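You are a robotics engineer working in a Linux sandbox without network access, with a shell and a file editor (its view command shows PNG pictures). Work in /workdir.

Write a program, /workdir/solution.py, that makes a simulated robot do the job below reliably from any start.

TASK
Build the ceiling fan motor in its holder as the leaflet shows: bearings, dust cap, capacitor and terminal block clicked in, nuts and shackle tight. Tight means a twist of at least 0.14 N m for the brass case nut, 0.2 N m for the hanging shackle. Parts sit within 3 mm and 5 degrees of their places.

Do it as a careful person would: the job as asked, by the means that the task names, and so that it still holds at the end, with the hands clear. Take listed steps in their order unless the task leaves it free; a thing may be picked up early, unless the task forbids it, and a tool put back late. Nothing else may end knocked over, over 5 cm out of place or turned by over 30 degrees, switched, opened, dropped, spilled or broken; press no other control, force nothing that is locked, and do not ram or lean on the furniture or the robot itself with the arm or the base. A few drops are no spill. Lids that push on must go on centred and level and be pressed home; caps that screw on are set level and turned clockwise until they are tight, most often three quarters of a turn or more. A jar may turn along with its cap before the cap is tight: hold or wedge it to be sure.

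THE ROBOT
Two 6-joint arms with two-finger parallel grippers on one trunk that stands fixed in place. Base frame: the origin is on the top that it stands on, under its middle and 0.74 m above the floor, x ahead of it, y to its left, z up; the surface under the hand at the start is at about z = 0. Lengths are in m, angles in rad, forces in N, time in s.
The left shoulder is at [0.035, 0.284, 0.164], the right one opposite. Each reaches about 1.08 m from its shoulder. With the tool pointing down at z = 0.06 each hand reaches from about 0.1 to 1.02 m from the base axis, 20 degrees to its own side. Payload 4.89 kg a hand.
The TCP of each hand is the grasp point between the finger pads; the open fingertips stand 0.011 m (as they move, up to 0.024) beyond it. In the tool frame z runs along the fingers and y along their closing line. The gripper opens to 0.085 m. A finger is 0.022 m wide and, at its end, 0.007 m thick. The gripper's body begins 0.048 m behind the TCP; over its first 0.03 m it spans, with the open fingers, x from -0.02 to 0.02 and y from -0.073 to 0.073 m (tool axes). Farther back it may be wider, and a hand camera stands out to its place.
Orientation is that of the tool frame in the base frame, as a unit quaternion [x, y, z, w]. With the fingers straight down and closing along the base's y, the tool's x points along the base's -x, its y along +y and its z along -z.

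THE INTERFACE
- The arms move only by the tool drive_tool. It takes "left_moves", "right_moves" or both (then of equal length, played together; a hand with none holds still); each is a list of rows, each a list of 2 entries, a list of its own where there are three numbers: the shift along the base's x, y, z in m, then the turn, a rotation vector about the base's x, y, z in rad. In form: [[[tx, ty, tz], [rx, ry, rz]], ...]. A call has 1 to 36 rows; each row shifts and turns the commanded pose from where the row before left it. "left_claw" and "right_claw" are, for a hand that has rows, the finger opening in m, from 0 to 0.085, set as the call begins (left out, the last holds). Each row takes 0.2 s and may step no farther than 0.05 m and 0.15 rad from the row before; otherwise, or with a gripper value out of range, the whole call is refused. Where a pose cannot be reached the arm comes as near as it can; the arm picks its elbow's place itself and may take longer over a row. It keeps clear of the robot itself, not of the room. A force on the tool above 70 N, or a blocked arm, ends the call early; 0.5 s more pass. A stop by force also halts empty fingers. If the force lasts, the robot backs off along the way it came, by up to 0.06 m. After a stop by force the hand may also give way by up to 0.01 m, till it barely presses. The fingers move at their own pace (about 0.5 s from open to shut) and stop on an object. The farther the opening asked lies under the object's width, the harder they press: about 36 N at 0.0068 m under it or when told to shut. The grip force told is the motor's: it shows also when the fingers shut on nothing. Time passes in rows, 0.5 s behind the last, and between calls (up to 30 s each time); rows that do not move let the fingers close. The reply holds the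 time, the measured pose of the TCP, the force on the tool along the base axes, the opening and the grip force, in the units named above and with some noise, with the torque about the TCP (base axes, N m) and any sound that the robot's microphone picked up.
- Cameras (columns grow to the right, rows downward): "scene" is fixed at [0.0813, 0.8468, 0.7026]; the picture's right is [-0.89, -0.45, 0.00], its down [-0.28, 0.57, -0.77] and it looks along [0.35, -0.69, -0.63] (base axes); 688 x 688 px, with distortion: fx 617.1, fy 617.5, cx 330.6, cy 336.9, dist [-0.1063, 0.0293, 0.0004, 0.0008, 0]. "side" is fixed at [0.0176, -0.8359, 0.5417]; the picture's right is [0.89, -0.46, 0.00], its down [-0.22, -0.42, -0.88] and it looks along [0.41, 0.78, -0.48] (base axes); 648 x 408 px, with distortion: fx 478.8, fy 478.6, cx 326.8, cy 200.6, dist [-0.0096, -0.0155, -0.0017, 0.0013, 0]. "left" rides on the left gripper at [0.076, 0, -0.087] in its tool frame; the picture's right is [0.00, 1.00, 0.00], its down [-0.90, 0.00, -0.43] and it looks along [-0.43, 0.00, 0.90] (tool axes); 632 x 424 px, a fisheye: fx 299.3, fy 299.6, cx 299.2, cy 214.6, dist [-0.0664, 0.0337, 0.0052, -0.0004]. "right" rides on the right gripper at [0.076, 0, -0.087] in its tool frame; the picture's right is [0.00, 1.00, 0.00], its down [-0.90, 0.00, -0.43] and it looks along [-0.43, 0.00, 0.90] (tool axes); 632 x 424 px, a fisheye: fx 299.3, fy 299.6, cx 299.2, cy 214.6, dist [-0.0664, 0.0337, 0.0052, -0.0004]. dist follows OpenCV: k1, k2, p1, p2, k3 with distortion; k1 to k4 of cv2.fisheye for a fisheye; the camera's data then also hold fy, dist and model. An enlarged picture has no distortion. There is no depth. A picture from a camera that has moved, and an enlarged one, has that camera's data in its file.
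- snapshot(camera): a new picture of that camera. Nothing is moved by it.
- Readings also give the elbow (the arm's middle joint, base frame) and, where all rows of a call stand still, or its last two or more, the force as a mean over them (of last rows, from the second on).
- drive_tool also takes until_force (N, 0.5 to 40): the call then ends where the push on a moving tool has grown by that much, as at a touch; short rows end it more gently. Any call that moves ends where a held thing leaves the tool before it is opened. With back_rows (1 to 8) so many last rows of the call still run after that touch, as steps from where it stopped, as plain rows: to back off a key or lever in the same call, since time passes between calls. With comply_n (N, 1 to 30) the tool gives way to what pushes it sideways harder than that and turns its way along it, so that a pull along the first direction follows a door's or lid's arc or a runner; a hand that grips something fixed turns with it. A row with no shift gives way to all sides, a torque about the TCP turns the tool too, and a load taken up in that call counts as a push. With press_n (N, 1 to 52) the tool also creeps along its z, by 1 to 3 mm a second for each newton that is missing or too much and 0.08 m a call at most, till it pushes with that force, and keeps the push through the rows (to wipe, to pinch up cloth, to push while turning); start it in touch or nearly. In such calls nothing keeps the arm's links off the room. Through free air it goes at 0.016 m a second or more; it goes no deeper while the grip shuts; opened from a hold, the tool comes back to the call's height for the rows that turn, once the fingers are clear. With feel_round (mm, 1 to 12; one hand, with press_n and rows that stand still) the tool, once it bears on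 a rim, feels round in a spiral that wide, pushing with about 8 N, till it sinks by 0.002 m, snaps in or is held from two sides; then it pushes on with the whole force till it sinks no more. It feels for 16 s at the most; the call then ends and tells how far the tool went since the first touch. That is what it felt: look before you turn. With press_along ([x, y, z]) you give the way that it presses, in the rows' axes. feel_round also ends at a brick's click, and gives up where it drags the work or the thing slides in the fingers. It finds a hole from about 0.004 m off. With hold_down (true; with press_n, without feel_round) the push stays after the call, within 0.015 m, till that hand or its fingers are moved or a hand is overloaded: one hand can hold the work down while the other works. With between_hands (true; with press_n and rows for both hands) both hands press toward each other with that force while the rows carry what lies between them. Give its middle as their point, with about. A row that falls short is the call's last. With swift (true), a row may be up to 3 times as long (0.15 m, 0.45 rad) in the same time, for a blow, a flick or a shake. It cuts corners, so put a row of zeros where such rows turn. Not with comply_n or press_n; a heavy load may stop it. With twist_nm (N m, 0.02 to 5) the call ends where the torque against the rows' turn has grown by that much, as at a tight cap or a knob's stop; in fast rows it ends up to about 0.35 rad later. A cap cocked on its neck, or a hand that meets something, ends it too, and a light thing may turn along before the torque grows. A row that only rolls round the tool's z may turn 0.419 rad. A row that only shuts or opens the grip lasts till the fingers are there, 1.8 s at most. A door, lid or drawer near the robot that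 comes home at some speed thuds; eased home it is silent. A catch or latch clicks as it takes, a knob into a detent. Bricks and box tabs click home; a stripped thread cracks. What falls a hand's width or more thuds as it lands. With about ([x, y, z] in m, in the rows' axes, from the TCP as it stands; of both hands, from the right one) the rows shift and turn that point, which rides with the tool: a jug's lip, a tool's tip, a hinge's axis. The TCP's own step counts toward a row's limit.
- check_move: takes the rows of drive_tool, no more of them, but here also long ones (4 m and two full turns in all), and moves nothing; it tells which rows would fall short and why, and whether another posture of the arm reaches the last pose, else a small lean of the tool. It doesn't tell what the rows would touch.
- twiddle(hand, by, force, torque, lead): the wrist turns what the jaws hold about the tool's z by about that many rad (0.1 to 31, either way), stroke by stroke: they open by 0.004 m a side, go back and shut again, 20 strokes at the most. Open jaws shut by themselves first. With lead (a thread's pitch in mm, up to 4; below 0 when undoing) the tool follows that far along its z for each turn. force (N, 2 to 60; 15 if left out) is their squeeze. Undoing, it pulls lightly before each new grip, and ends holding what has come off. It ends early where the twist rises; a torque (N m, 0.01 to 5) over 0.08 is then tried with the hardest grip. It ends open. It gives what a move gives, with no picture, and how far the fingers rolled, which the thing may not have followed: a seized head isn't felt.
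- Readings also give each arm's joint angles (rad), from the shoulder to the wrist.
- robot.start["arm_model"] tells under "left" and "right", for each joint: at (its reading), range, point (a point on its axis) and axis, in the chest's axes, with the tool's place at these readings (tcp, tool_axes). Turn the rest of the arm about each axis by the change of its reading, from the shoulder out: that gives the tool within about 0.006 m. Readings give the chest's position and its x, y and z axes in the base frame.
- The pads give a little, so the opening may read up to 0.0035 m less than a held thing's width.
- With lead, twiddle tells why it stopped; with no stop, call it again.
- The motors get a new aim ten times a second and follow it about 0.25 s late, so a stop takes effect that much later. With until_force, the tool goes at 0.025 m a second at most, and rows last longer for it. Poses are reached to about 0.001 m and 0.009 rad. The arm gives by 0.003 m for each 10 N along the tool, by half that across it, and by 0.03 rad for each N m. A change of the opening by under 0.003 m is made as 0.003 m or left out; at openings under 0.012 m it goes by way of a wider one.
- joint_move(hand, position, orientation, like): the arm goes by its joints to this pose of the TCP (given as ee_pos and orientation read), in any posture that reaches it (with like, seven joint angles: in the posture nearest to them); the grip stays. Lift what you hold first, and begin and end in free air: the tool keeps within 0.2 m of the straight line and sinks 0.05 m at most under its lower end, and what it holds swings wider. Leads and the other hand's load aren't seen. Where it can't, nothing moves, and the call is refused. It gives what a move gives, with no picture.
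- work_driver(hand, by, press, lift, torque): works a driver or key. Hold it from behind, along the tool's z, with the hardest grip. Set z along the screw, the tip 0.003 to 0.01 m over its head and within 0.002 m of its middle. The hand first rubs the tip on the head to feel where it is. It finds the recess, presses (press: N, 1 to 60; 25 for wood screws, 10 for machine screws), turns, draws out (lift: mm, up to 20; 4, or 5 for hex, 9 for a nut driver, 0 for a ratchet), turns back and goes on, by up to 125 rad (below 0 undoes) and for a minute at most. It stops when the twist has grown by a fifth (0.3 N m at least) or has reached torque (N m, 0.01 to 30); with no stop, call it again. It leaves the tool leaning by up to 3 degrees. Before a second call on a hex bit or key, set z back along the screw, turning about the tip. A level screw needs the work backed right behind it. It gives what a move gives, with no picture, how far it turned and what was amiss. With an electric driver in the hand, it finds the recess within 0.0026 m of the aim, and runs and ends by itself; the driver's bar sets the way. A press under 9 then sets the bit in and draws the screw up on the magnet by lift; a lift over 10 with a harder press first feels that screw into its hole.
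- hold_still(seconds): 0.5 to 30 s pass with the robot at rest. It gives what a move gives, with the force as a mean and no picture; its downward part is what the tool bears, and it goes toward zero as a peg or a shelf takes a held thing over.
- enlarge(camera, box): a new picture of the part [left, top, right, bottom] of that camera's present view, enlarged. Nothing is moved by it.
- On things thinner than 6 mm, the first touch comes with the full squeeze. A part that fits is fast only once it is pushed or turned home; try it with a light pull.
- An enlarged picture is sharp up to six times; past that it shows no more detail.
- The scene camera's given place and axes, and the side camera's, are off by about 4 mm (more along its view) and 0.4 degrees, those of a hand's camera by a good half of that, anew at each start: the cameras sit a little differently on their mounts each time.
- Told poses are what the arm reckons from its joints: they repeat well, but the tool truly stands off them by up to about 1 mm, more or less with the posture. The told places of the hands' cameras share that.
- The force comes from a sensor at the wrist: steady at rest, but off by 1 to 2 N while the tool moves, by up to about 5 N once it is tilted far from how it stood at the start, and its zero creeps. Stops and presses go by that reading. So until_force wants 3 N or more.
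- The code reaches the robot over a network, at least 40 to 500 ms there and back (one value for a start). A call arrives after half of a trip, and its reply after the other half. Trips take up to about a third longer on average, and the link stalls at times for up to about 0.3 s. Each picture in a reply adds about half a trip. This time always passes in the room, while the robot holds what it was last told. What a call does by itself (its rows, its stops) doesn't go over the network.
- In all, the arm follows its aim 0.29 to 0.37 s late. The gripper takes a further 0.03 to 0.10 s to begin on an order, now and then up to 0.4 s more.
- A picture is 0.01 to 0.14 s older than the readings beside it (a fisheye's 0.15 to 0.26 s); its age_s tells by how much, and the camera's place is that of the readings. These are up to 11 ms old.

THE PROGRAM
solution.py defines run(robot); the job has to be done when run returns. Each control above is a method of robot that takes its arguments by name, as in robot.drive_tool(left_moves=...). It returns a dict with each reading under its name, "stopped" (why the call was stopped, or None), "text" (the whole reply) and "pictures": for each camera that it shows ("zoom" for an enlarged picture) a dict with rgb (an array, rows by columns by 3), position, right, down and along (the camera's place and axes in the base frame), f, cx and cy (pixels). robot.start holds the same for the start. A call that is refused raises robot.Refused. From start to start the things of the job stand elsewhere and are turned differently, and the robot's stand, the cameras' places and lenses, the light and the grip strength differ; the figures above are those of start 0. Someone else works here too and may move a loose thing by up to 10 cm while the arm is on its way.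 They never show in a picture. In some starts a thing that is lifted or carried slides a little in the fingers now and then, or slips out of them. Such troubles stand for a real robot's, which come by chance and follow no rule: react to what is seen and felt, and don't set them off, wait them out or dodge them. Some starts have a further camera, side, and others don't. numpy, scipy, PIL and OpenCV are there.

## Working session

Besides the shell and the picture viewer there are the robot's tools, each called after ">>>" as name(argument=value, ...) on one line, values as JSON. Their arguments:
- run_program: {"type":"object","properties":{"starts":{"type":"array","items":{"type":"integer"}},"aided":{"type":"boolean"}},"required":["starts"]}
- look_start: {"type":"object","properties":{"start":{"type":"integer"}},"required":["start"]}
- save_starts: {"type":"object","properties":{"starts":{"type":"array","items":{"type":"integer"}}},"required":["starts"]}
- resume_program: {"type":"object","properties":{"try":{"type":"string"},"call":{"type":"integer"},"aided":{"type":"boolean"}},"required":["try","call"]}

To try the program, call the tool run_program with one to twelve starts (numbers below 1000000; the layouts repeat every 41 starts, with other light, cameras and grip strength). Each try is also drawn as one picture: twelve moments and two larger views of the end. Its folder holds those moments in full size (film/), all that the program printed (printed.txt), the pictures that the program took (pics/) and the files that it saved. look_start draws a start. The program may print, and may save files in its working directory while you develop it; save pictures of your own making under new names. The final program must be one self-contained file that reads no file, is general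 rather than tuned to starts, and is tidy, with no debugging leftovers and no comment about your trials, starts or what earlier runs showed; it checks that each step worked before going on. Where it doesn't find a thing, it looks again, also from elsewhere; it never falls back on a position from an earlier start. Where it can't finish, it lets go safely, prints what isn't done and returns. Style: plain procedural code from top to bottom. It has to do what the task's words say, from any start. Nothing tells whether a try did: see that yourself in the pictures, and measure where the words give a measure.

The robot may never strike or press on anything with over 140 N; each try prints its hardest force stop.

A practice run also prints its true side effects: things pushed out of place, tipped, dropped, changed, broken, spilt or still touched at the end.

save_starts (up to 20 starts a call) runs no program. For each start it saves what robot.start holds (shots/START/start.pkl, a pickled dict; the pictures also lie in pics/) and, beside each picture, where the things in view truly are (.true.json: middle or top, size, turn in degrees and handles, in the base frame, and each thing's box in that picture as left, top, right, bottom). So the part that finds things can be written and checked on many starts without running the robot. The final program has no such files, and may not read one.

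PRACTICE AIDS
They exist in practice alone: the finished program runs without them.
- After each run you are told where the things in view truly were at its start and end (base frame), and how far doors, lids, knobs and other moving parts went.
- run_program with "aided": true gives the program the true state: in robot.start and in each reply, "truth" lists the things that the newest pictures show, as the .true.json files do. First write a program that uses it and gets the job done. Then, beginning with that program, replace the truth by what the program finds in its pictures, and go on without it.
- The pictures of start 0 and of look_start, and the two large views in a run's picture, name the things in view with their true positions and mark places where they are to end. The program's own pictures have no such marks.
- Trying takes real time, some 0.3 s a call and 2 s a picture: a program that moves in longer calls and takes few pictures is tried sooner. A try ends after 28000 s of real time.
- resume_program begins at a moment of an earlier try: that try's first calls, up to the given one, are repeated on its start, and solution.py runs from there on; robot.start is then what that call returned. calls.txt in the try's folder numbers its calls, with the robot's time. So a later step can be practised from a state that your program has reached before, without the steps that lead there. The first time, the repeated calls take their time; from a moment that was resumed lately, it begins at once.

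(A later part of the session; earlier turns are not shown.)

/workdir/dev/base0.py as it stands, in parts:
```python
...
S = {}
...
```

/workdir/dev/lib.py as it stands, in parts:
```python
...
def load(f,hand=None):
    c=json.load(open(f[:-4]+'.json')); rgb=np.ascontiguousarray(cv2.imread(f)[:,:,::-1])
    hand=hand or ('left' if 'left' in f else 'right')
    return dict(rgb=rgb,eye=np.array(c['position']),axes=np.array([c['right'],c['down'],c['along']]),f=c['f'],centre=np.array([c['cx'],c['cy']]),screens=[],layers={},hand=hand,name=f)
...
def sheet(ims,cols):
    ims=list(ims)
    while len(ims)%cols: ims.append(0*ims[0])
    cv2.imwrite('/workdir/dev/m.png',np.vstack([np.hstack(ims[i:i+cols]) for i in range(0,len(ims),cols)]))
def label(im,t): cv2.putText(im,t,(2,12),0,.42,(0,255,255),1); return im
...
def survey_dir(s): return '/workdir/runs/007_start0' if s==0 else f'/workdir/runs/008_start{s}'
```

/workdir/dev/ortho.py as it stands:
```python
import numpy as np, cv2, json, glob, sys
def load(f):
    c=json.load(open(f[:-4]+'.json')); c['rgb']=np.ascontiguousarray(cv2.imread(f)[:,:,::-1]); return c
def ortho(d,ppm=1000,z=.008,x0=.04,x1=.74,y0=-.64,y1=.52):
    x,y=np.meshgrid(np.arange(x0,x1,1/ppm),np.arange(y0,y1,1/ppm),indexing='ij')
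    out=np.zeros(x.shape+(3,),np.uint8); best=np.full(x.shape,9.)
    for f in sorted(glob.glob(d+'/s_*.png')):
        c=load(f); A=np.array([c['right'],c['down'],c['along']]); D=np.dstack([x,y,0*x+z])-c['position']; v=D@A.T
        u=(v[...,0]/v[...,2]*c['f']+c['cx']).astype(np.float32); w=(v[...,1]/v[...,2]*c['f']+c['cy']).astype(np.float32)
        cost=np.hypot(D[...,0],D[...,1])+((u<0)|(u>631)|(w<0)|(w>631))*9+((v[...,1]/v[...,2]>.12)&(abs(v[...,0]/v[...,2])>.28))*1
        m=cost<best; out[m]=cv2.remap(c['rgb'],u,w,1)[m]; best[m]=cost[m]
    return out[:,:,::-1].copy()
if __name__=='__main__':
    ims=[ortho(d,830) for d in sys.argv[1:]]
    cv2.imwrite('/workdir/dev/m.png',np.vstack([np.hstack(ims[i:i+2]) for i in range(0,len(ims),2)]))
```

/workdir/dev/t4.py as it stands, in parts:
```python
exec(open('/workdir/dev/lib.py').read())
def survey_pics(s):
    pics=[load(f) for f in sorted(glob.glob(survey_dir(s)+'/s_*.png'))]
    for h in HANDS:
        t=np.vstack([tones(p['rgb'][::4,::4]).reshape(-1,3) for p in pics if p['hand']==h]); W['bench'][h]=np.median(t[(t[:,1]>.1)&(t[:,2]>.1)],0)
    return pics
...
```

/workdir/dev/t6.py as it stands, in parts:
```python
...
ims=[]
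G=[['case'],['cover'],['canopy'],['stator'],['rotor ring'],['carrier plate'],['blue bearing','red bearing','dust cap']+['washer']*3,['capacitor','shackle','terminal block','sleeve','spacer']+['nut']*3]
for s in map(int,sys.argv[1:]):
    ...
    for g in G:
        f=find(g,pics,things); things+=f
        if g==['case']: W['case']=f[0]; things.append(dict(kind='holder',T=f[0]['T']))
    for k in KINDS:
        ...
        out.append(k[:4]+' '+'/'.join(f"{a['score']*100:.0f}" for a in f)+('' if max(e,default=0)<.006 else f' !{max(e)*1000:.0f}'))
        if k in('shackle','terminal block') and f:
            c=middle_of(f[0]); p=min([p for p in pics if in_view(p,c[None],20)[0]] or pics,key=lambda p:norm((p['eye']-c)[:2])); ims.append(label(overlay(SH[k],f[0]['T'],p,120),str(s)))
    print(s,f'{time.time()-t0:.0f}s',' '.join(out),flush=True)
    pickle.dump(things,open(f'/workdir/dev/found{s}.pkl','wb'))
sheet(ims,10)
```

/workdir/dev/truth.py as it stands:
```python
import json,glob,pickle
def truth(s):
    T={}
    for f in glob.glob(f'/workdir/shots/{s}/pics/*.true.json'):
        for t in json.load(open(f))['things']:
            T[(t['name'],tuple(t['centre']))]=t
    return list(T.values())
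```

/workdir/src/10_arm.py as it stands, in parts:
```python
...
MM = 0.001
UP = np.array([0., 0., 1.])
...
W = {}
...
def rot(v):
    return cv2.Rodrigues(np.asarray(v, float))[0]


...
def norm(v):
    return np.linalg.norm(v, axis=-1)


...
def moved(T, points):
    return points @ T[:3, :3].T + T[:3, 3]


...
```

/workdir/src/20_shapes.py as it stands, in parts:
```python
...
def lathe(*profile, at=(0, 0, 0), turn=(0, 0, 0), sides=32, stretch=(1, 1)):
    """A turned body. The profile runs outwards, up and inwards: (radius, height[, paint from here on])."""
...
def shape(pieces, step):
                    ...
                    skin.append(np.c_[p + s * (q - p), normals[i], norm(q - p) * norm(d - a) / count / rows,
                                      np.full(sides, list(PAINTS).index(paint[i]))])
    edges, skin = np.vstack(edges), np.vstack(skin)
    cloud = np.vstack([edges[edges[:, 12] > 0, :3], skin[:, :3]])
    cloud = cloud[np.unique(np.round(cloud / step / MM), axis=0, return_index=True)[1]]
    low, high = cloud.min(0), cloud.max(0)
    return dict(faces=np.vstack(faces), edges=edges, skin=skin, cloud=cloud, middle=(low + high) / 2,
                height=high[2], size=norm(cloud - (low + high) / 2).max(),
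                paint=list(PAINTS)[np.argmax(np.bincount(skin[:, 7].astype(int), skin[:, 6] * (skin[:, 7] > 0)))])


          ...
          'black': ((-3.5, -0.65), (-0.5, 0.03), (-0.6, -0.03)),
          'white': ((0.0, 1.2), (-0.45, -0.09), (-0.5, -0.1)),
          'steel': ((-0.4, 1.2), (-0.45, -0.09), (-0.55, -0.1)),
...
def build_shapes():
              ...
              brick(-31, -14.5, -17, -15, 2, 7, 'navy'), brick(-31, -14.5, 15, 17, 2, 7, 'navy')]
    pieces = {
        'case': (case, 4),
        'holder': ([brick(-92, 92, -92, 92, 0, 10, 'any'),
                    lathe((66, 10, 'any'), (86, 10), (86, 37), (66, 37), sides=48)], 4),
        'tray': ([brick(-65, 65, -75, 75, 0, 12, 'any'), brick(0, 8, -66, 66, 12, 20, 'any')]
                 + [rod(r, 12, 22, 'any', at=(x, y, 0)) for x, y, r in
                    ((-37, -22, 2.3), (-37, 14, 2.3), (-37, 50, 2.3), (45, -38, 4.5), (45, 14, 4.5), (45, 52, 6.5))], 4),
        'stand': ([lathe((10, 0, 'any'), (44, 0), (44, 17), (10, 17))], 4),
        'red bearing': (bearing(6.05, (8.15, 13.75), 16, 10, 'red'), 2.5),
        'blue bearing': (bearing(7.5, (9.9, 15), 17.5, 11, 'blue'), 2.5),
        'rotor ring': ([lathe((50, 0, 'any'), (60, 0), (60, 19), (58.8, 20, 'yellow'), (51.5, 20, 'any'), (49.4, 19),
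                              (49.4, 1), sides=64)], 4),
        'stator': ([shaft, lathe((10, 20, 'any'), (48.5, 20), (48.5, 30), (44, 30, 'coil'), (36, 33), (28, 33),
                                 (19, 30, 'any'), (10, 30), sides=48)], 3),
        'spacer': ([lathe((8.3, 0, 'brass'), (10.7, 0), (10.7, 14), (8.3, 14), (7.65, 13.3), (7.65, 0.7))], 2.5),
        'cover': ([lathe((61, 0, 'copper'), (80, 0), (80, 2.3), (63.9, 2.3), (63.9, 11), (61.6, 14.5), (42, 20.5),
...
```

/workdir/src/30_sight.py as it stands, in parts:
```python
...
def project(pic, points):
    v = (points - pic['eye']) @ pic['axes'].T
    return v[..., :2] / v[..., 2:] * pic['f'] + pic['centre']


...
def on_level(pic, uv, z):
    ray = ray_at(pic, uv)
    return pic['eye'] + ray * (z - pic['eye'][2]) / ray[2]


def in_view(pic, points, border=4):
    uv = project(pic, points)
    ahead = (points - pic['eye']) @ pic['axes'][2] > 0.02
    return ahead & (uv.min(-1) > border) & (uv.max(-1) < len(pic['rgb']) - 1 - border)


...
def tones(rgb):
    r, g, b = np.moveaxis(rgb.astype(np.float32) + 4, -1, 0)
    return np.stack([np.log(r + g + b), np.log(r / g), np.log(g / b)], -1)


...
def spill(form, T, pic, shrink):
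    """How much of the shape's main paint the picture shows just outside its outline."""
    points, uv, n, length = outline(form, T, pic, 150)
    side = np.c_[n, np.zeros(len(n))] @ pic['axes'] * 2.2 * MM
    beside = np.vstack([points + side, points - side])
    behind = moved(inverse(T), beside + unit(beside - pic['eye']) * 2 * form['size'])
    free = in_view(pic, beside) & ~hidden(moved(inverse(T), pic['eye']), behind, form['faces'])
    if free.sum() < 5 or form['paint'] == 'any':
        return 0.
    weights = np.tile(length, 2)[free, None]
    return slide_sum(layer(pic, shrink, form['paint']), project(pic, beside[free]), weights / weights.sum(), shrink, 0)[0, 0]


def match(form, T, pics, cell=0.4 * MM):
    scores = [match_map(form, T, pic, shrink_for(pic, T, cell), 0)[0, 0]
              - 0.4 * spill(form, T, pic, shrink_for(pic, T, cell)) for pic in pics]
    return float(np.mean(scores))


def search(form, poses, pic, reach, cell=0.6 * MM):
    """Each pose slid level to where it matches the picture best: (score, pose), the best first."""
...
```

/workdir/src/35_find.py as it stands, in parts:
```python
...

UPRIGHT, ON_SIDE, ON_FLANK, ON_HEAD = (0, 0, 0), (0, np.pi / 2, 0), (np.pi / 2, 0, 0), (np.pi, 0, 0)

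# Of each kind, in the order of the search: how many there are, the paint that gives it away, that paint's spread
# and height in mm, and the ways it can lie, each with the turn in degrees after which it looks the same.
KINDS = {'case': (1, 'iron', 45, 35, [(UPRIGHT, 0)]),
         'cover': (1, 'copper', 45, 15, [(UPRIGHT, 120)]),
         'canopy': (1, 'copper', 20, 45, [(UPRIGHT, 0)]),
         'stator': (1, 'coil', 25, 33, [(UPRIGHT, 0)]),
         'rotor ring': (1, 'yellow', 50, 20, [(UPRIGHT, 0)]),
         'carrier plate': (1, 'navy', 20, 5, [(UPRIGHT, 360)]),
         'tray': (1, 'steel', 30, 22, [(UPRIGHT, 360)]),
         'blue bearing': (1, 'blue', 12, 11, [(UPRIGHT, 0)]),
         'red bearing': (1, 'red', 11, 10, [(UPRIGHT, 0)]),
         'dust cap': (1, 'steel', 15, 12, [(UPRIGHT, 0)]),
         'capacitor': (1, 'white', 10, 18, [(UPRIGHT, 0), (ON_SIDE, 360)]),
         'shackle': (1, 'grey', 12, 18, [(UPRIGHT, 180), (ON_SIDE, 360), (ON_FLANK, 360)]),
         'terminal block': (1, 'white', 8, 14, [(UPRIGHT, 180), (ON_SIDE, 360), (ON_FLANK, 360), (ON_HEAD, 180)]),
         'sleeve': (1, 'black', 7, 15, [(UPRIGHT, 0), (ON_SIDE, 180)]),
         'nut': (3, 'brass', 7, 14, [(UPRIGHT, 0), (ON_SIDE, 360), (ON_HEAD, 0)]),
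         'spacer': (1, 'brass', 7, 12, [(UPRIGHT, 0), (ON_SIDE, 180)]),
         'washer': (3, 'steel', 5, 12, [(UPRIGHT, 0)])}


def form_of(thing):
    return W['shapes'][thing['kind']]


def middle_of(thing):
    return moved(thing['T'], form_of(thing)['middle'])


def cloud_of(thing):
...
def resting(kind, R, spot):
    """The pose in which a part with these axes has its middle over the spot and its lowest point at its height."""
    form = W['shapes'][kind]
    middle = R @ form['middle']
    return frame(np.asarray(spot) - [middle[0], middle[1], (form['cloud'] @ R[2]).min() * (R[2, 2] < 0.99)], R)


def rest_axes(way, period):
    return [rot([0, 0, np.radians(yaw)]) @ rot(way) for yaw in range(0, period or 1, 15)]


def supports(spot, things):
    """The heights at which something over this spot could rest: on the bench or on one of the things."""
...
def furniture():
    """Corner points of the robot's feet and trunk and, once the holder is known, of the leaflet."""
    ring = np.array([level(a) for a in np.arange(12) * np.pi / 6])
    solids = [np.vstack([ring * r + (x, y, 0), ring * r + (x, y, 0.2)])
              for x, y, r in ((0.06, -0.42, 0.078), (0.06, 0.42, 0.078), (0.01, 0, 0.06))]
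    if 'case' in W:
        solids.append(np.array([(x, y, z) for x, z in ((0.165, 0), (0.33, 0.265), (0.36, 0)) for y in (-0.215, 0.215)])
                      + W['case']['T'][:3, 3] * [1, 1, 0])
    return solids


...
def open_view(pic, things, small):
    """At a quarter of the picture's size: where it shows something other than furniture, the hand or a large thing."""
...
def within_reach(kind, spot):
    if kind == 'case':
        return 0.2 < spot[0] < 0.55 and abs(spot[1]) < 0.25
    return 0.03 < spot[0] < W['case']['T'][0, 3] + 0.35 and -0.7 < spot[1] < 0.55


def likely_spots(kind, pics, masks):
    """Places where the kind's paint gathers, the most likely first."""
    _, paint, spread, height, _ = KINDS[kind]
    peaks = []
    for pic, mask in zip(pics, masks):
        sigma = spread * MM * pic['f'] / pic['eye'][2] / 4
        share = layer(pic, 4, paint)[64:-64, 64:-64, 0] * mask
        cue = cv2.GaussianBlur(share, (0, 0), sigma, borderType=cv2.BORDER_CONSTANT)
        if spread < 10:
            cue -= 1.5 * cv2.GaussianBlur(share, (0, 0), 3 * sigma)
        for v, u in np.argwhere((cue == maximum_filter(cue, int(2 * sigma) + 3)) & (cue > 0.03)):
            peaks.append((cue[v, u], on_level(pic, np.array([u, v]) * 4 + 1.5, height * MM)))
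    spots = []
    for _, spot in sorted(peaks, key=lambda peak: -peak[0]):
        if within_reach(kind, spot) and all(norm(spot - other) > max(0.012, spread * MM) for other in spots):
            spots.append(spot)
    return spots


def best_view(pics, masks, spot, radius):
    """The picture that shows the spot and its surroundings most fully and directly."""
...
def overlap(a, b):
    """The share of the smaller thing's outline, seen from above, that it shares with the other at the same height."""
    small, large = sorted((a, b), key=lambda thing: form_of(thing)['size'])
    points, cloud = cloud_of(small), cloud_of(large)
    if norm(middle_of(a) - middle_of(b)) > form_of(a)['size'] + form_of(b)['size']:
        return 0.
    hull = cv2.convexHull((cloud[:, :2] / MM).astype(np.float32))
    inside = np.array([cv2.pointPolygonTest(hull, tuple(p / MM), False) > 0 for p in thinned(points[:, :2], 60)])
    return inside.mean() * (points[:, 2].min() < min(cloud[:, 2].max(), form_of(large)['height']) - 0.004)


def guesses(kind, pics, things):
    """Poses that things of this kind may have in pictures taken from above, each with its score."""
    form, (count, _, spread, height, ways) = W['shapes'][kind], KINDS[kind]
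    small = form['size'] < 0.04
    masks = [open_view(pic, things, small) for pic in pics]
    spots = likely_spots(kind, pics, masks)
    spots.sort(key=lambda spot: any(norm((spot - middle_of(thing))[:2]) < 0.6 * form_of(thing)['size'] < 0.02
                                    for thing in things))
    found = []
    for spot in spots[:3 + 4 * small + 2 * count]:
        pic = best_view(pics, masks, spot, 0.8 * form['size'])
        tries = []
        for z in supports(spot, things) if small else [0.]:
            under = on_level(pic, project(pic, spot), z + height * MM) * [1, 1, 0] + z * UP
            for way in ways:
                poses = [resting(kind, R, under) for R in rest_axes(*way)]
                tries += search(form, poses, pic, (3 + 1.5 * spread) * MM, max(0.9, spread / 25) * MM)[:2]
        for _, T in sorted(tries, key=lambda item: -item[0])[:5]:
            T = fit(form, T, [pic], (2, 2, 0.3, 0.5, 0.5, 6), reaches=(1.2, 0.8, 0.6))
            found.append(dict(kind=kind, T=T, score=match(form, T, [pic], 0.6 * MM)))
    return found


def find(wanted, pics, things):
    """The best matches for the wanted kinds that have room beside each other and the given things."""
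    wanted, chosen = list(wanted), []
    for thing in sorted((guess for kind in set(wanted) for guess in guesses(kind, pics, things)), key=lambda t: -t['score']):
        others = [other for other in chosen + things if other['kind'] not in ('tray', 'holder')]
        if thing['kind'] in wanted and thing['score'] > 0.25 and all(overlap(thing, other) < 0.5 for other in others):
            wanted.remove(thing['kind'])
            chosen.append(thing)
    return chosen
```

View /workdir/dev/m.png

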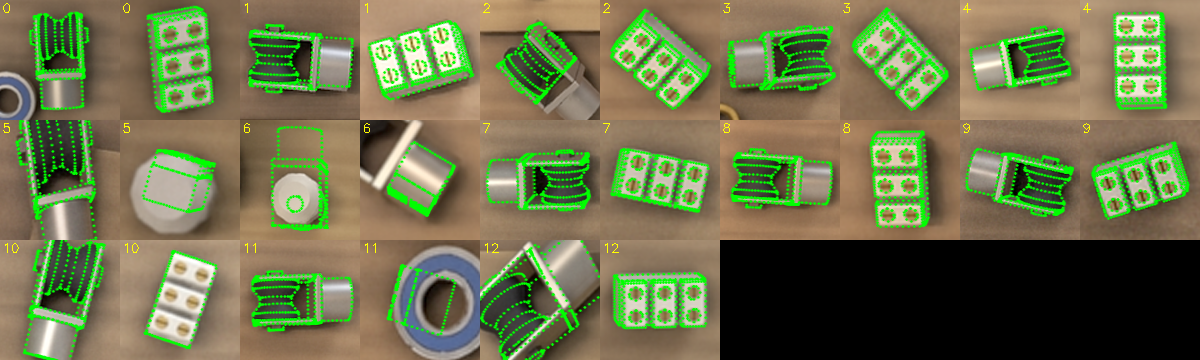

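```bash
cd /workdir; cat > dev/t7.py <<'E'
exec(open('/workdir/dev/lib.py').read())
import ortho
ims=[]
for s in map(int,sys.argv[1:]):
    im=ortho.ortho(survey_dir(s),700)
    for t in pickle.load(open(f'/workdir/dev/found{s}.pkl','rb')):
        c=middle_of(t); cv2.putText(im,t['kind'][:3],(int((c[1]+.64)*700)+6,int((c[0]-.04)*700)-8),0,.38,(0,255,0),1)
    ims.append(label(im,str(s)))
sheet(ims,2)
E
python3 dev/t7.py 5 6 11 12 7 8
```

```text
(no output)
```

View /workdir/dev/m.png

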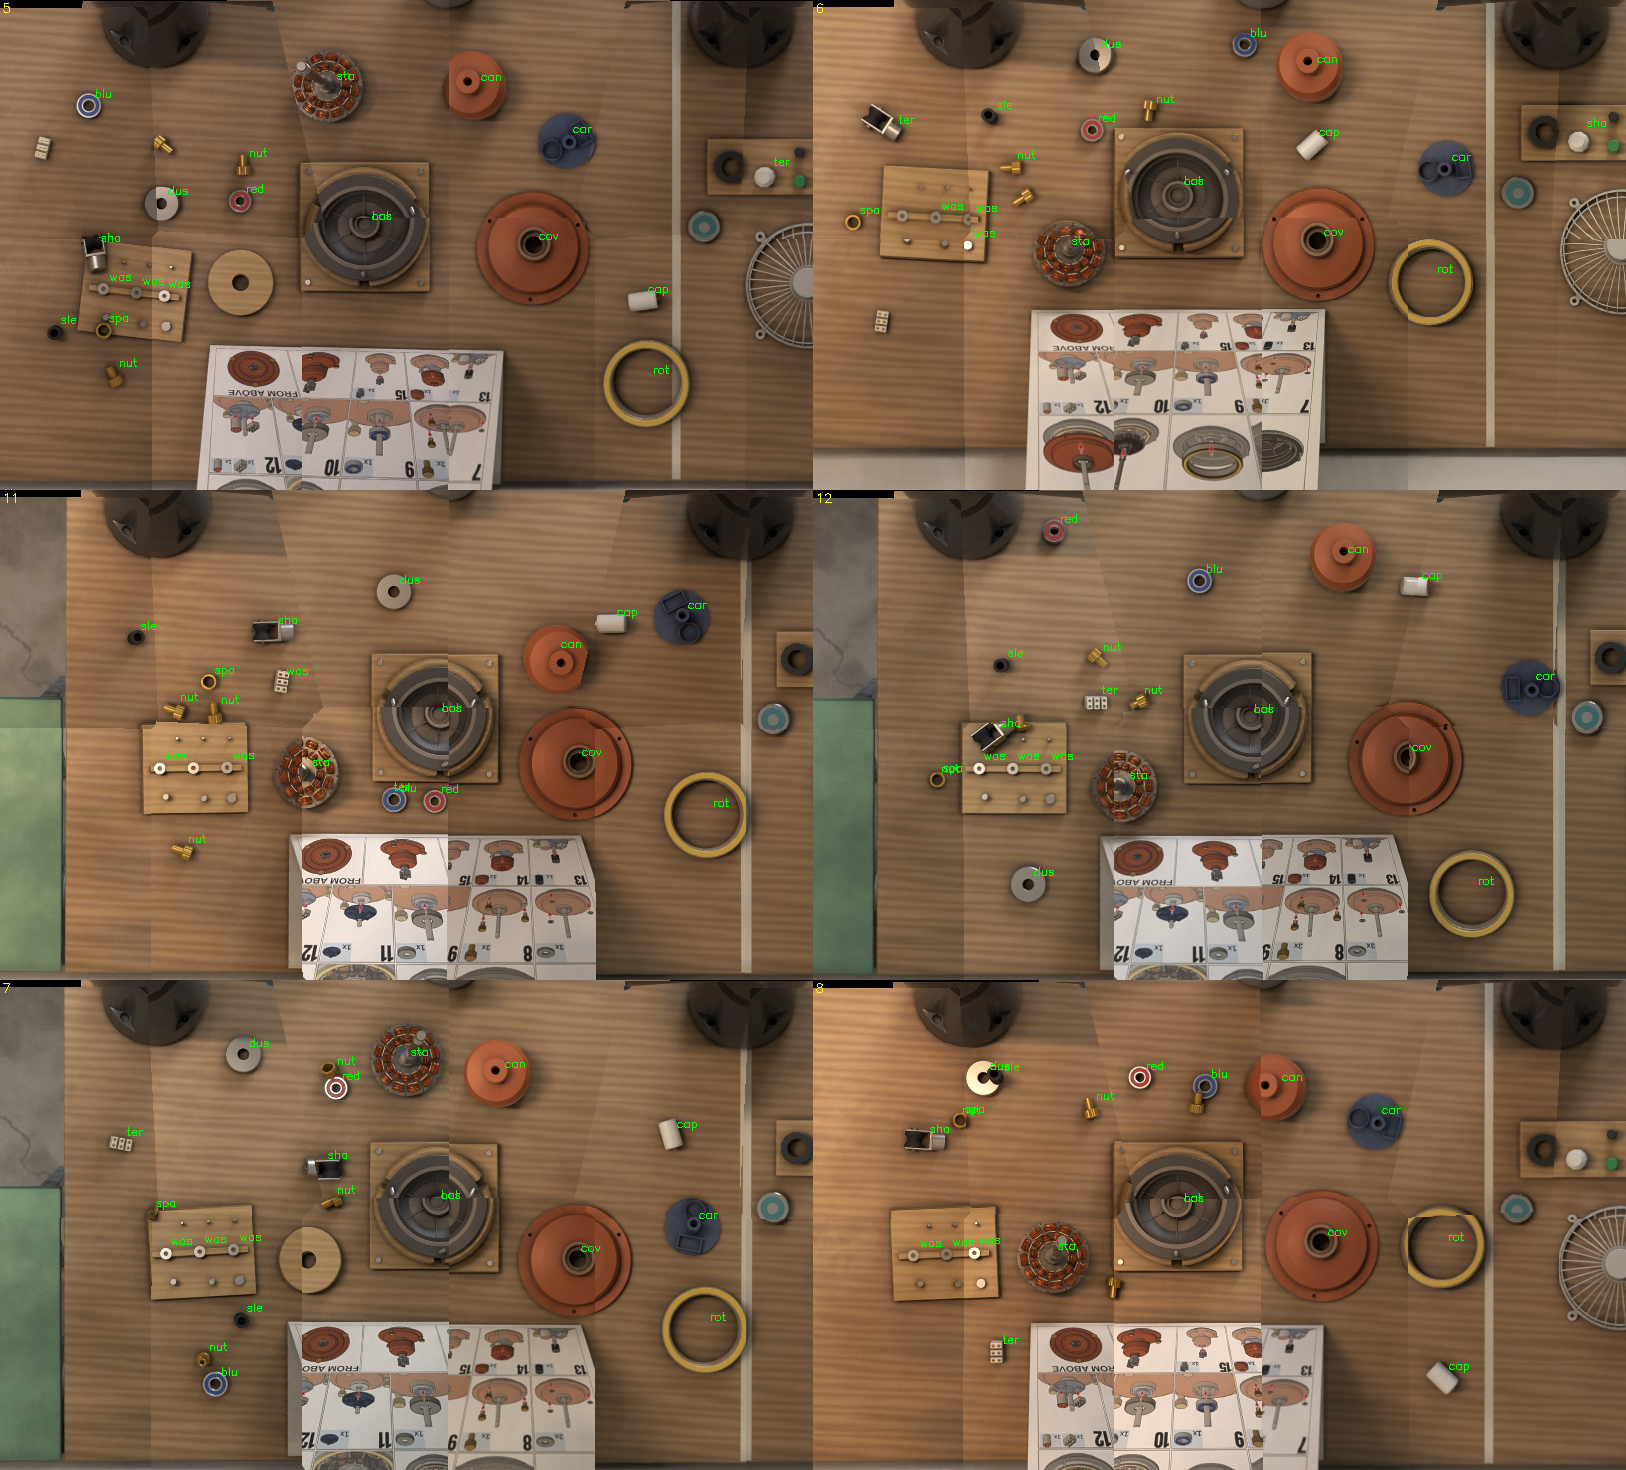

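```bash
cd /workdir; python3 - <<'E'
s=open('src/35_find.py').read()
a=s.index("UPRIGHT, ON_SIDE"); b=s.index("def form_of")
s=s[:a]+'''UPRIGHT, ON_SIDE, ON_FLANK, ON_HEAD = (0, 0, 0), (0, np.pi / 2, 0), (np.pi / 2, 0, 0), (np.pi, 0, 0)

# Of each kind: the paint that gives it away, that paint's spread and height in mm, and the ways it can lie.
# A way comes with the turn in degrees after which it looks the same, and a handicap if it shows little detail.
KINDS = {'case': ('iron', 45, 35, [(UPRIGHT, 0, 0)]),
         'cover': ('copper', 45, 15, [(UPRIGHT, 120, 0)]),
         'canopy': ('copper', 20, 45, [(UPRIGHT, 0, 0)]),
         'stator': ('coil', 25, 33, [(UPRIGHT, 0, 0)]),
         'rotor ring': ('yellow', 50, 20, [(UPRIGHT, 0, 0)]),
         'carrier plate': ('navy', 20, 5, [(UPRIGHT, 360, 0)]),
         'tray': (None, 40, 20, [(UPRIGHT, 360, 0)]),
         'stand': (None, 45, 18, [(UPRIGHT, 0, 0)]),
         'blue bearing': ('blue', 12, 11, [(UPRIGHT, 0, 0)]),
         'red bearing': ('red', 11, 10, [(UPRIGHT, 0, 0)]),
         'dust cap': ('steel', 15, 12, [(UPRIGHT, 0, 0), (ON_HEAD, 0, 0.1)]),
         'washer': ('steel', 5, 12, [(UPRIGHT, 0, 0)]),
         'capacitor': ('white', 10, 18, [(ON_SIDE, 360, 0), (UPRIGHT, 0, 0), (ON_HEAD, 0, 0.15)]),
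         'shackle': ('grey', 12, 18, [(ON_SIDE, 360, 0), (UPRIGHT, 180, 0), (ON_FLANK, 360, 0.05)]),
         'terminal block': ('white', 8, 14, [(UPRIGHT, 180, 0), (ON_SIDE, 360, 0.2), (ON_FLANK, 360, 0.25),
                                             (ON_HEAD, 180, 0.25)]),
         'sleeve': ('black', 7, 15, [(UPRIGHT, 0, 0), (ON_SIDE, 180, 0)]),
         'nut': ('brass', 7, 14, [(ON_SIDE, 360, 0), (UPRIGHT, 0, 0.08), (ON_HEAD, 0, 0.05)]),
         'spacer': ('brass', 7, 12, [(UPRIGHT, 0, 0), (ON_SIDE, 180, 0)])}

# The work place as it stands round the holder: the bench from its edge to the tape, the leaflet and the wall.
BENCH_SIDES = (-0.53, 0.44)
LEAFLET_FOOT, LEAFLET_TOP, LEAFLET_HALF = 0.165, (0.329, 0.265), 0.215
WALL = 0.36


'''+s[b:]
s=s.replace("""        solids.append(np.array([(x, y, z) for x, z in ((0.165, 0), (0.33, 0.265), (0.36, 0)) for y in (-0.215, 0.215)])
                      + W['case']['T'][:3, 3] * [1, 1, 0])""","""        solids.append(W['case']['T'][:3, 3] + [(x, y, z) for x, z in ((LEAFLET_FOOT, 0), LEAFLET_TOP, (WALL, 0))
                                               for y in (-LEAFLET_HALF, LEAFLET_HALF)])""")
s=s.replace("""    return 0.03 < spot[0] < W['case']['T'][0, 3] + 0.35 and -0.7 < spot[1] < 0.55""","""    x, y, _ = spot - W['case']['T'][:3, 3]
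    return spot[0] > 0.03 and x < WALL and BENCH_SIDES[0] < y < BENCH_SIDES[1] + 0.015""")
s=s.replace("_, paint, spread, height, _ = KINDS[kind]","paint, spread, height, _ = KINDS[kind]")
s=s.replace("cv2.pointPolygonTest(hull, tuple(p / MM), False) > 0","cv2.pointPolygonTest(hull, tuple(p / MM), True) > -2")
a=s.index("def guesses("); b=s.index("def find(")
s=s[:a]+'''def spots_to_try(kind, pics, masks, things):
    if kind == 'stand':
        return [spot for x in np.arange(0.15, 0.7, 0.13) for y in np.arange(-0.55, 0.5, 0.13)
                for spot in [np.array([x, y, 0.018])] if within_reach(kind, spot)]
    if kind == 'tray':
        return [middle_of(thing) for thing in things if thing['kind'] == 'washer'][:2]
    spots = likely_spots(kind, pics, masks)
    if kind == 'washer':
        spots[:0] = [moved(thing['T'], np.array([4, y, 22]) * MM) for thing in things if thing['kind'] == 'tray'
                     for y in (-WASHER_PITCH, 0, WASHER_PITCH)]
    spots.sort(key=lambda spot: any(norm((spot - middle_of(thing))[:2]) < 0.6 * form_of(thing)['size'] < 0.02
                                    for thing in things))
    return spots[:12 if W['shapes'][kind]['size'] < 0.04 else 4]


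def guesses(kind, pics, things):
    """Poses that things of this kind may have in pictures taken from above, each with its score."""
    form, (_, spread, height, ways) = W['shapes'][kind], KINDS[kind]
    small = form['size'] < 0.04
    masks = [open_view(pic, things, small) for pic in pics]
    found = []
    for spot in spots_to_try(kind, pics, masks, things):
        pic = best_view(pics, masks, spot, 0.8 * form['size'])
        if not in_view(pic, spot):
            continue
        tries = []
        for z in supports(spot, things) if small else [0.]:
            under = on_level(pic, project(pic, spot), z + height * MM) * [1, 1, 0] + z * UP
            for way, period, handicap in ways:
                poses = [resting(kind, R, under) for R in rest_axes(way, period)]
                best = search(form, poses, pic, (3 + 1.5 * spread) * MM, max(0.9, spread / 25) * MM)
                tries += [(score - handicap, T, handicap) for score, T in best[:2 if small else 4]]
        for _, T, handicap in sorted(tries, key=lambda item: -item[0])[:5]:
            T = fit(form, T, [pic], (2, 2, 0.3, 0.5, 0.5, 6), reaches=(1.2, 0.8, 0.6) if small else (4, 3, 2, 1.2, 0.8))
            found.append(dict(kind=kind, T=T, score=match(form, T, [pic], 0.6 * MM) - handicap))
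    return found


'''+s[b:]
s=s.replace("others = [other for other in chosen + things if other['kind'] not in ('tray', 'holder')]","others = [other for other in chosen + things if 'tray' not in (thing['kind'], other['kind'])\n                  and other['kind'] != 'holder']")
open('src/35_find.py','w').write(s)
s=open('dev/t6.py').read()
s=s.replace("['blue bearing','red bearing','dust cap']+['washer']*3,","['blue bearing','red bearing','dust cap']+['washer']*2,['tray'],['stand'],['washer']*3,")
s=s.replace("f=find(g,pics,things); things+=f","f=find(g,pics,things); things+=f\n        if g==['tray']: things=[t for t in things if t['kind']!='washer']")
s=s.replace("('shackle','terminal block') and","('shackle','terminal block','tray','stand') and").replace("sheet(ims,10)","sheet(ims,11)")
open('dev/t6.py','w').write(s)
E
python3 dev/t6.py 0 1 2 3 4 5 6 7 8 9 10 11 12
```

```text
0 11s case 67 cove 85 cano 82 stat 55 roto 87 carr 79 tray 65 stan 31 blue 91 red  91 dust 91 wash 94/94/94 capa 90 shac 73 term 74 slee 75 nut 73/70/61 spac 87
1 11s case 71 cove 81 cano 72 stat 55 roto 90 carr 79 tray 67 stan 29 blue 96 red  89 dust 92 wash 96/96/96 !8 capa 90 shac 64 term 63 slee 86 nut 76/75/67 spac 76
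2 11s case 58 cove 75 cano 76 stat 44 !7 roto 90 carr 77 tray 67 stan 34 blue 93 red  95 dust 81 wash 97/97/97 capa 90 shac 45 term 72 slee 76 nut 76/70/69 spac 71
3 11s case 64 cove 55 cano 50 stat 56 roto 89 carr 73 tray 31 stan 32 blue 92 red  90 dust 91 wash 97/97/97 capa 80 shac 58 term 74 slee 76 nut 70/69/68 spac 89
4 11s case 72 cove 83 cano 79 stat 44 roto 91 carr 76 tray 51 stan 26 blue 81 red  94 dust 90 wash 97/96/93 !7 capa 85 shac 69 term 76 slee 65 nut 67/64/61 spac 90
5 11s case 61 cove 81 cano 76 stat 53 roto 90 carr 76 tray 30 stan 48 blue 89 red  86 dust 89 wash 97/97/96 capa 90 shac 57 term 41 slee 70 nut 73/69/63 spac 86
6 12s case 68 cove 83 cano 79 stat 48 roto 91 carr 73 tray 66 stan 31 blue 86 red  89 dust 91 wash 92/91/91 capa 90 shac 63 term 40 slee 65 nut 72/72/69 spac 87
7 10s case 60 cove 82 cano 82 stat 48 roto 90 carr 76 tray 55 stan 50 blue 89 red  90 dust 89 wash 97/97/97 !10 capa 88 shac 57 term 75 slee 74 nut 78/70/51 !190 spac 57 !328
8 11s case 56 cove 62 cano 56 stat 55 roto 89 carr 76 tray 67 stan 36 blue 82 red  94 dust 74 wash 97/97/97 !7 capa 87 shac 66 term 70 slee 69 nut 74/73/67 spac 84
9 13s case 65 cove 82 cano 81 stat 40 roto 88 carr 79 tray 56 stan 32 blue 93 red  86 dust 85 wash 95/95/95 capa 85 shac 62 term 73 slee 88 nut 72/72/66 spac 89
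10 13s case 68 cove 78 cano 78 stat 36 roto 90 carr 75 tray 68 stan 37 blue 91 red  92 dust 70 wash 96/93/93 !8 capa 90 shac 73 term 80 slee 70 nut 76/75/55 spac 91
11 12s case 56 cove 82 cano 77 stat 52 roto 90 carr 77 tray 67 stan 36 blue 94 red  93 dust 95 wash 97/97/97 capa 85 shac 63 term 74 slee 86 nut 66/64/57 spac 91
12 12s case 61 cove 82 cano 80 stat 51 roto 90 carr 75 tray 61 stan 29 blue 94 red  80 dust 90 wash 97/97/97 capa 85 shac 50 term 67 slee 63 nut 69/66/63 spac 89
```

View /workdir/dev/m.png

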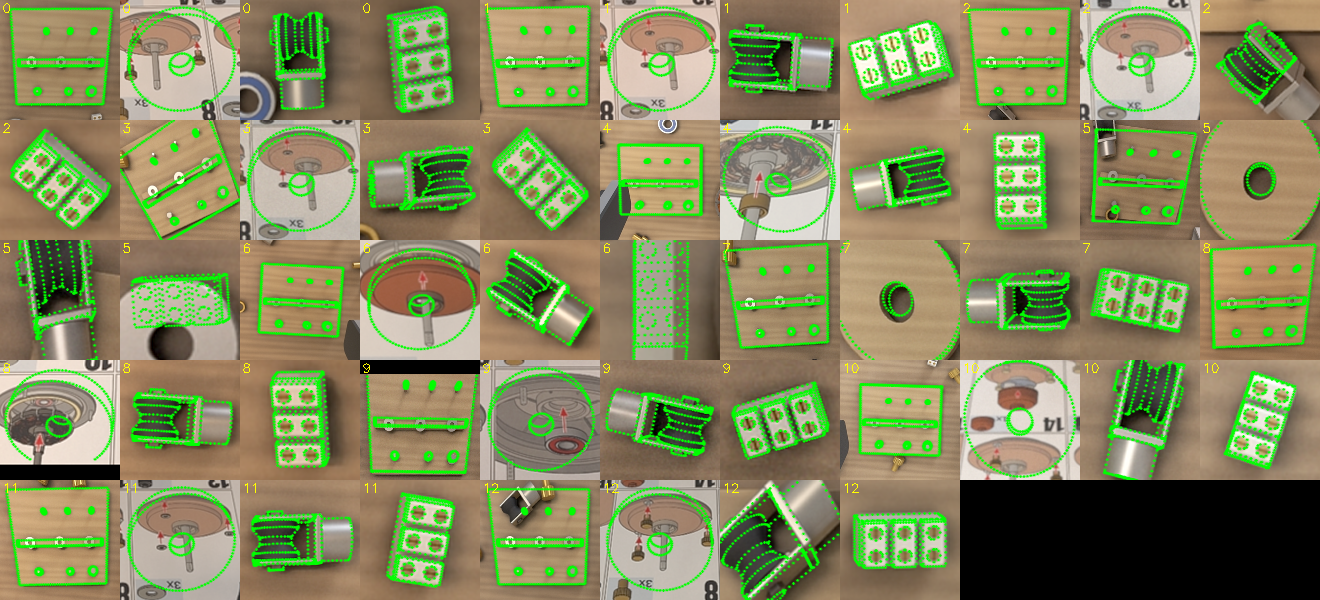

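```bash
cd /workdir; cat > dev/t8.py <<'E'
exec(open('/workdir/dev/t4.py').read().split("if __name__")[0])
for s,c in ((5,(.04+147/700,43/700-.64)),(6,(.04+321/700,(881-813)/700-.64))):
    pics=survey_pics(s); things=pickle.load(open(f'/workdir/dev/found{s}.pkl','rb')); W['case']=things[0]; c=np.r_[c,.014]
    for p in pics:
        if in_view(p,c):
            u,v=project(p,c); t=tones(cv2.getRectSubPix(p['rgb'],(20,20),(u,v)))-W['bench']['right']; print(s,p['name'][-12:],np.percentile(t.reshape(-1,3),[10,50,90],axis=0).round(2).tolist(),open_view(p,things,True)[int(v/4),int(u/4)])
    masks=[open_view(p,things,True) for p in pics]; print([(i,round(norm(a-c),3)) for i,a in enumerate(likely_spots('terminal block',pics,masks)) if norm(a-c)<.03])
E
python3 dev/t8.py
```

```text
5 s_right3.png [[0.1, -0.17, -0.19], [0.55, -0.15, -0.16], [0.7, -0.12, 0.08]] 1
[(23, np.float64(0.001))]
6 s_right1.png [[-0.01, -0.16, -0.18], [0.36, -0.12, -0.14], [0.63, -0.05, 0.06]] 1
6 s_right2.png [[-0.18, -0.16, -0.19], [0.28, -0.13, -0.14], [0.55, -0.05, 0.06]] 1
[(15, np.float64(0.003))]
```

```bash
cd /workdir; python3 - <<'E'
s=open('src/20_shapes.py').read()
s=s.replace("'white': ((0.0, 1.2), (-0.45, -0.09), (-0.5, -0.1))","'white': ((-0.05, 1.3), (-0.45, -0.06), (-0.5, -0.05))")
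s=s.replace("lathe((10, 0, 'any'), (44, 0), (44, 17), (10, 17))","lathe((11, 0, 'any'), (46, 0), (46, 19, 'wood'), (11, 19, 'any'), sides=48)")
s=s.replace("""(skin[:, 7] > 0)))])""","""(skin[:, 7] > 0)))])""")
open('src/20_shapes.py','w').write(s)
s=open('src/30_sight.py').read()
s=s.replace("form['paint'] == 'any':","form['paint'] in ('any', 'wood'):")
open('src/30_sight.py','w').write(s)
s=open('src/35_find.py').read()
s=s.replace("""    spots.sort(key=lambda spot: any(norm((spot - middle_of(thing))[:2]) < 0.6 * form_of(thing)['size'] < 0.02
                                    for thing in things))
    return spots[:12 if""","""    spots.sort(key=lambda spot: spot[1] > W.get('tape', 1) - 0.012 or any(
        norm((spot - middle_of(thing))[:2]) < 0.6 * form_of(thing)['size'] < 0.02 for thing in things))
    return spots[:14 if""".replace("W.get('tape', 1)","(W['case']['T'][1, 3] + BENCH_SIDES[1] if 'case' in W else 1)"))
s=s.replace("""    return spot[0] > 0.03 and x < WALL and""","""    return spot[0] > 0.03 and x < (LEAFLET_FOOT if abs(y) < LEAFLET_HALF - 0.01 else WALL) and""")
s=s.replace("""[rot([0, 0, np.radians(yaw)]) @ rot(way) for yaw in range(0, period or 1, 15)]""","""[rot([0, 0, np.radians(yaw)]) @ rot(way) for yaw in range(0, period or 1, step)]""").replace("def rest_axes(way, period):","def rest_axes(way, period, step=15):")
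s=s.replace("rest_axes(way, period)]\n                best","rest_axes(way, period, 15 if small else 6)]\n                best")
open('src/35_find.py','w').write(s)
E
python3 dev/t6.py 0 1 2 3 4 5 6 7 8 9 10 11 12 | cut -c1-250 | awk '{print $1,$2,$0}' | grep -o '^[0-9]* [0-9]*s\|tray [0-9]*\|stan [0-9]*\|term [0-9]*\|carr [0-9]*\|![0-9][0-9]*' | tr '\n' ' '
```

```text
0 15s carr 80 tray 65 stan 54 term 76 1 16s carr 79 tray 67 stan 51 !8 term 68 2 15s !7 carr 77 tray 67 stan 49 term 74 3 15s carr 73 tray 63 stan 50 term 77 4 15s carr 76 tray 51 stan 54 !7 term 78 !406 5 15s carr 76 tray 61 stan 91 term 75 6 17s carr 73 tray 66 stan 50 term 80 7 15s carr 76 tray 57 stan 89 !10 term 77 !190 !328 8 17s carr 76 tray 67 stan 52 !7 term 38 9 18s carr 78 tray 56 stan 49 term 74 10 16s carr 75 tray 68 stan 50 !8 term 82 11 16s carr 78 tray 67 stan 53 term 77 !50 12 15s carr 75 tray 61 stan 50 term 69 
```

```bash
cd /workdir; sed -i "s/'stand': (None, 45, 18, \[(UPRIGHT, 0, 0)\])/'stand': (None, 45, 18, [(UPRIGHT, 0, 0.4)])/" src/35_find.py; python3 dev/t6.py 4 11 8;  cat > dev/t8.py <<'E'
exec(open('/workdir/dev/t4.py').read().split("if __name__")[0])
import ortho
ims=[]
for s,k in ((8,'terminal block'),(4,'sleeve')):
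    pics=survey_pics(s); things=pickle.load(open(f'/workdir/dev/found{s}.pkl','rb')); W['case']=things[0]; things=[t for t in things if list(KINDS).index(t['kind'] if t['kind']!='holder' else 'case')<12]
    masks=[open_view(p,things,True) for p in pics]; im=ortho.ortho(survey_dir(s),700)
    for i,c in enumerate(spots_to_try(k,pics,masks,things)): cv2.putText(im,str(i),(int((c[1]+.64)*700),int((c[0]-.04)*700)),0,.45,(0,255,0),1)
    ims.append(im)
sheet(ims,2)
E
python3 dev/t8.py
```

```text
4 16s case 72 cove 83 cano 79 stat 44 roto 91 carr 76 tray 51 stan  blue 81 red  94 dust 90 wash 97/96/93 !7 capa 85 shac 69 term 78 slee 65 nut 67/64/61 spac 90
11 15s case 56 cove 82 cano 77 stat 52 roto 90 carr 78 tray 67 stan  blue 94 red  93 dust 95 wash 97/97/97 capa 85 shac 63 term 77 slee 86 nut 66/64/57 spac 91
8 16s case 56 cove 63 cano 56 stat 55 roto 89 carr 76 tray 67 stan  blue 82 red  94 dust 74 wash 97/97/97 !7 capa 87 shac 66 term 72 slee 69 nut 74/73/67 spac 84
```

View /workdir/dev/m.png

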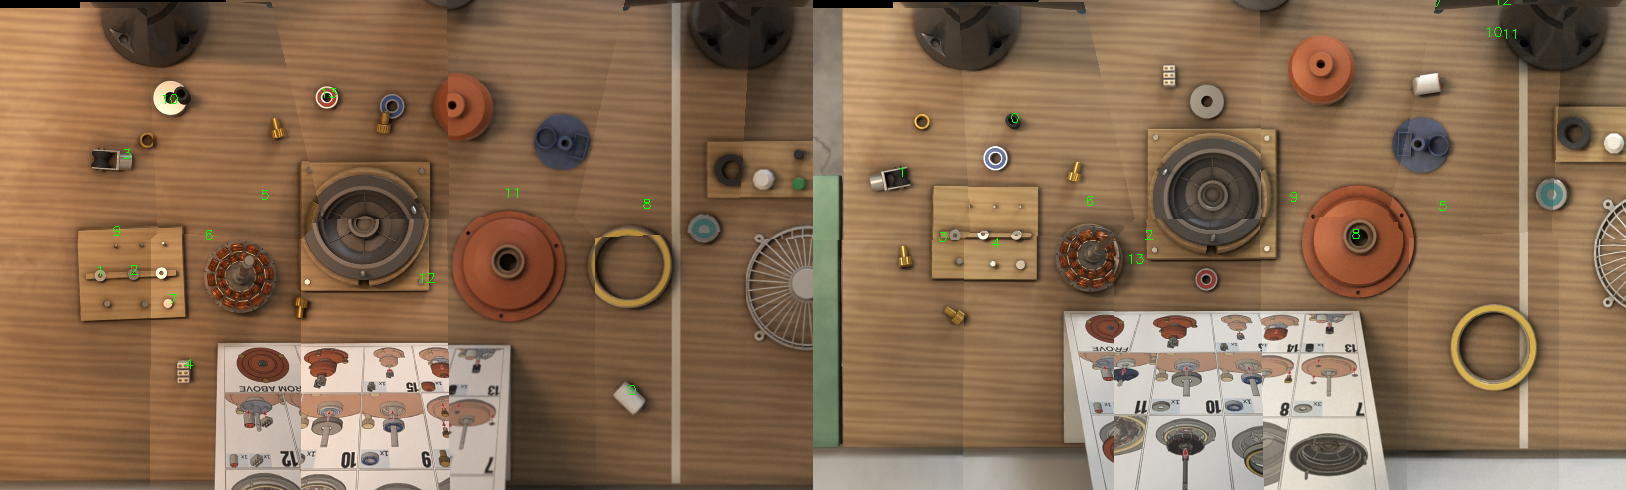

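```bash
cd /workdir
head -14 runs/007_start0/printed.txt; head -c 1500 runs/007_start0/calls.txt; cat runs/007_start0/s_right0.json; cat start0/pics/000_right.json
```

```text
0 [0.3296, -0.2503, 0.2495] [0.0, 1.0, 0.001, -0.001]
0 [0.3296, -0.2503, 0.2495] [0.0, 1.0, 0.001, -0.001]
0.0002 [0.3296, -0.2503, 0.2495] [0.0, 1.0, 0.001, -0.001]
0.0002 [0.3308, -0.2497, 0.2506] [0.0, 1.0, 0.001, -0.001]
0.0002 [0.3308, -0.2498, 0.2505] [0.0, 1.0, 0.001, -0.001]
0.0002 [0.3308, -0.2498, 0.2505] [0.0, 1.0, 0.001, -0.001]
-0.0002 [0.3308, -0.2498, 0.2505] [0.0, 1.0, 0.001, -0.001]
-0.0002 [0.3308, -0.2498, 0.2505] [0.0, 1.0, 0.001, -0.001]
-0.0002 [0.3297, -0.25, 0.2497] [0.0, 1.0, 0.001, -0.001]
-0.0002 [0.3297, -0.25, 0.2497] [0.0, 1.0, 0.001, -0.001]
0.001 [0.3307, -0.2495, 0.2507] [0.0, 1.0, 0.001, -0.001]
-0.001 [0.3299, -0.25, 0.25] [0.0, 1.0, 0.001, -0.001]
1 0.2 s snapshot
2 0.8 s snapshot
3 3.4 s drive_tool
4 5.0 s drive_tool
5 6.2 s drive_tool
6 6.6 s enlarge
7 9.1 s drive_tool
8 10.2 s drive_tool
9 10.7 s enlarge
10 13.2 s drive_tool
11 14.4 s drive_tool
12 14.8 s enlarge
13 17.2 s drive_tool
14 18.5 s drive_tool
15 18.9 s enlarge
16 21.3 s drive_tool
17 22.5 s drive_tool
18 22.9 s enlarge
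19 25.3 s drive_tool
20 26.5 s drive_tool
21 26.9 s enlarge
22 30.1 s drive_tool
23 33.3 s drive_tool
24 34.5 s drive_tool
25 34.9 s enlarge
26 37.3 s drive_tool
27 38.5 s drive_tool
28 38.9 s enlarge
29 41.3 s drive_tool
30 42.5 s drive_tool
31 42.9 s enlarge
32 45.4 s drive_tool
33 46.5 s drive_tool
34 47.0 s enlarge
35 49.5 s drive_tool
36 50.7 s drive_tool
37 51.1 s enlarge
38 53.5 s drive_tool
39 54.7 s drive_tool
40 55.1 s enlarge
41 58.3 s drive_tool
42 60.5 s drive_tool
43 61.9 s drive_tool
44 63.3 s drive_tool
45 64.7 s drive_tool
46 66.1 s drive_tool
47 67.5 s drive_tool
48 68.9 s drive_tool
49 70.3 s drive_tool
50 71.7 s drive_tool
51 73.1 s drive_tool
52 74.5 s drive_tool
53 75.9 s drive_tool
54 77.3 s drive_tool
55 77.7 s check_move
56 78.1 s check_move
57 78.5 s check_move
58 79.0 s check_move
59 79.3 s check_move
60 79.8 s check_move
61 80.2 s check_move
62 80.6 s check_move
63 81.0 s check_move
64 81.4 s check_move
65 81.8 s check_move
66 82.2 s check_move
67 82.6 s check_move
68 83.0 s check_move
69 83.4 s check_move
70 83.8 s check_move
71 84.2 s check_move
72 84.6 s check_move
73 85.0 s check_move
74 85.5 s check_move
75{"position": [0.4797, -0.0993, 0.4098], "right": [0.0017, 1.0, 0.0006], "down": [0.9024, -0.0018, 0.4308], "along": [0.4308, -0.0002, -0.9024], "f": 498.6, "cx": 316.4, "cy": 515.8, "age_s": 0.232}{"position": [0.4516, -0.189, 0.3755], "right": [0.002, 1.0, 0.0009], "down": [0.9025, -0.0023, 0.4306], "along": [0.4306, 0.0, -0.9025], "f": 299.3, "cx": 299.2, "cy": 214.6, "fy": 299.6, "dist": [-0.0664, 0.0337, 0.0052, -0.0004], "model": "fisheye", "age_s": 0.25}
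```

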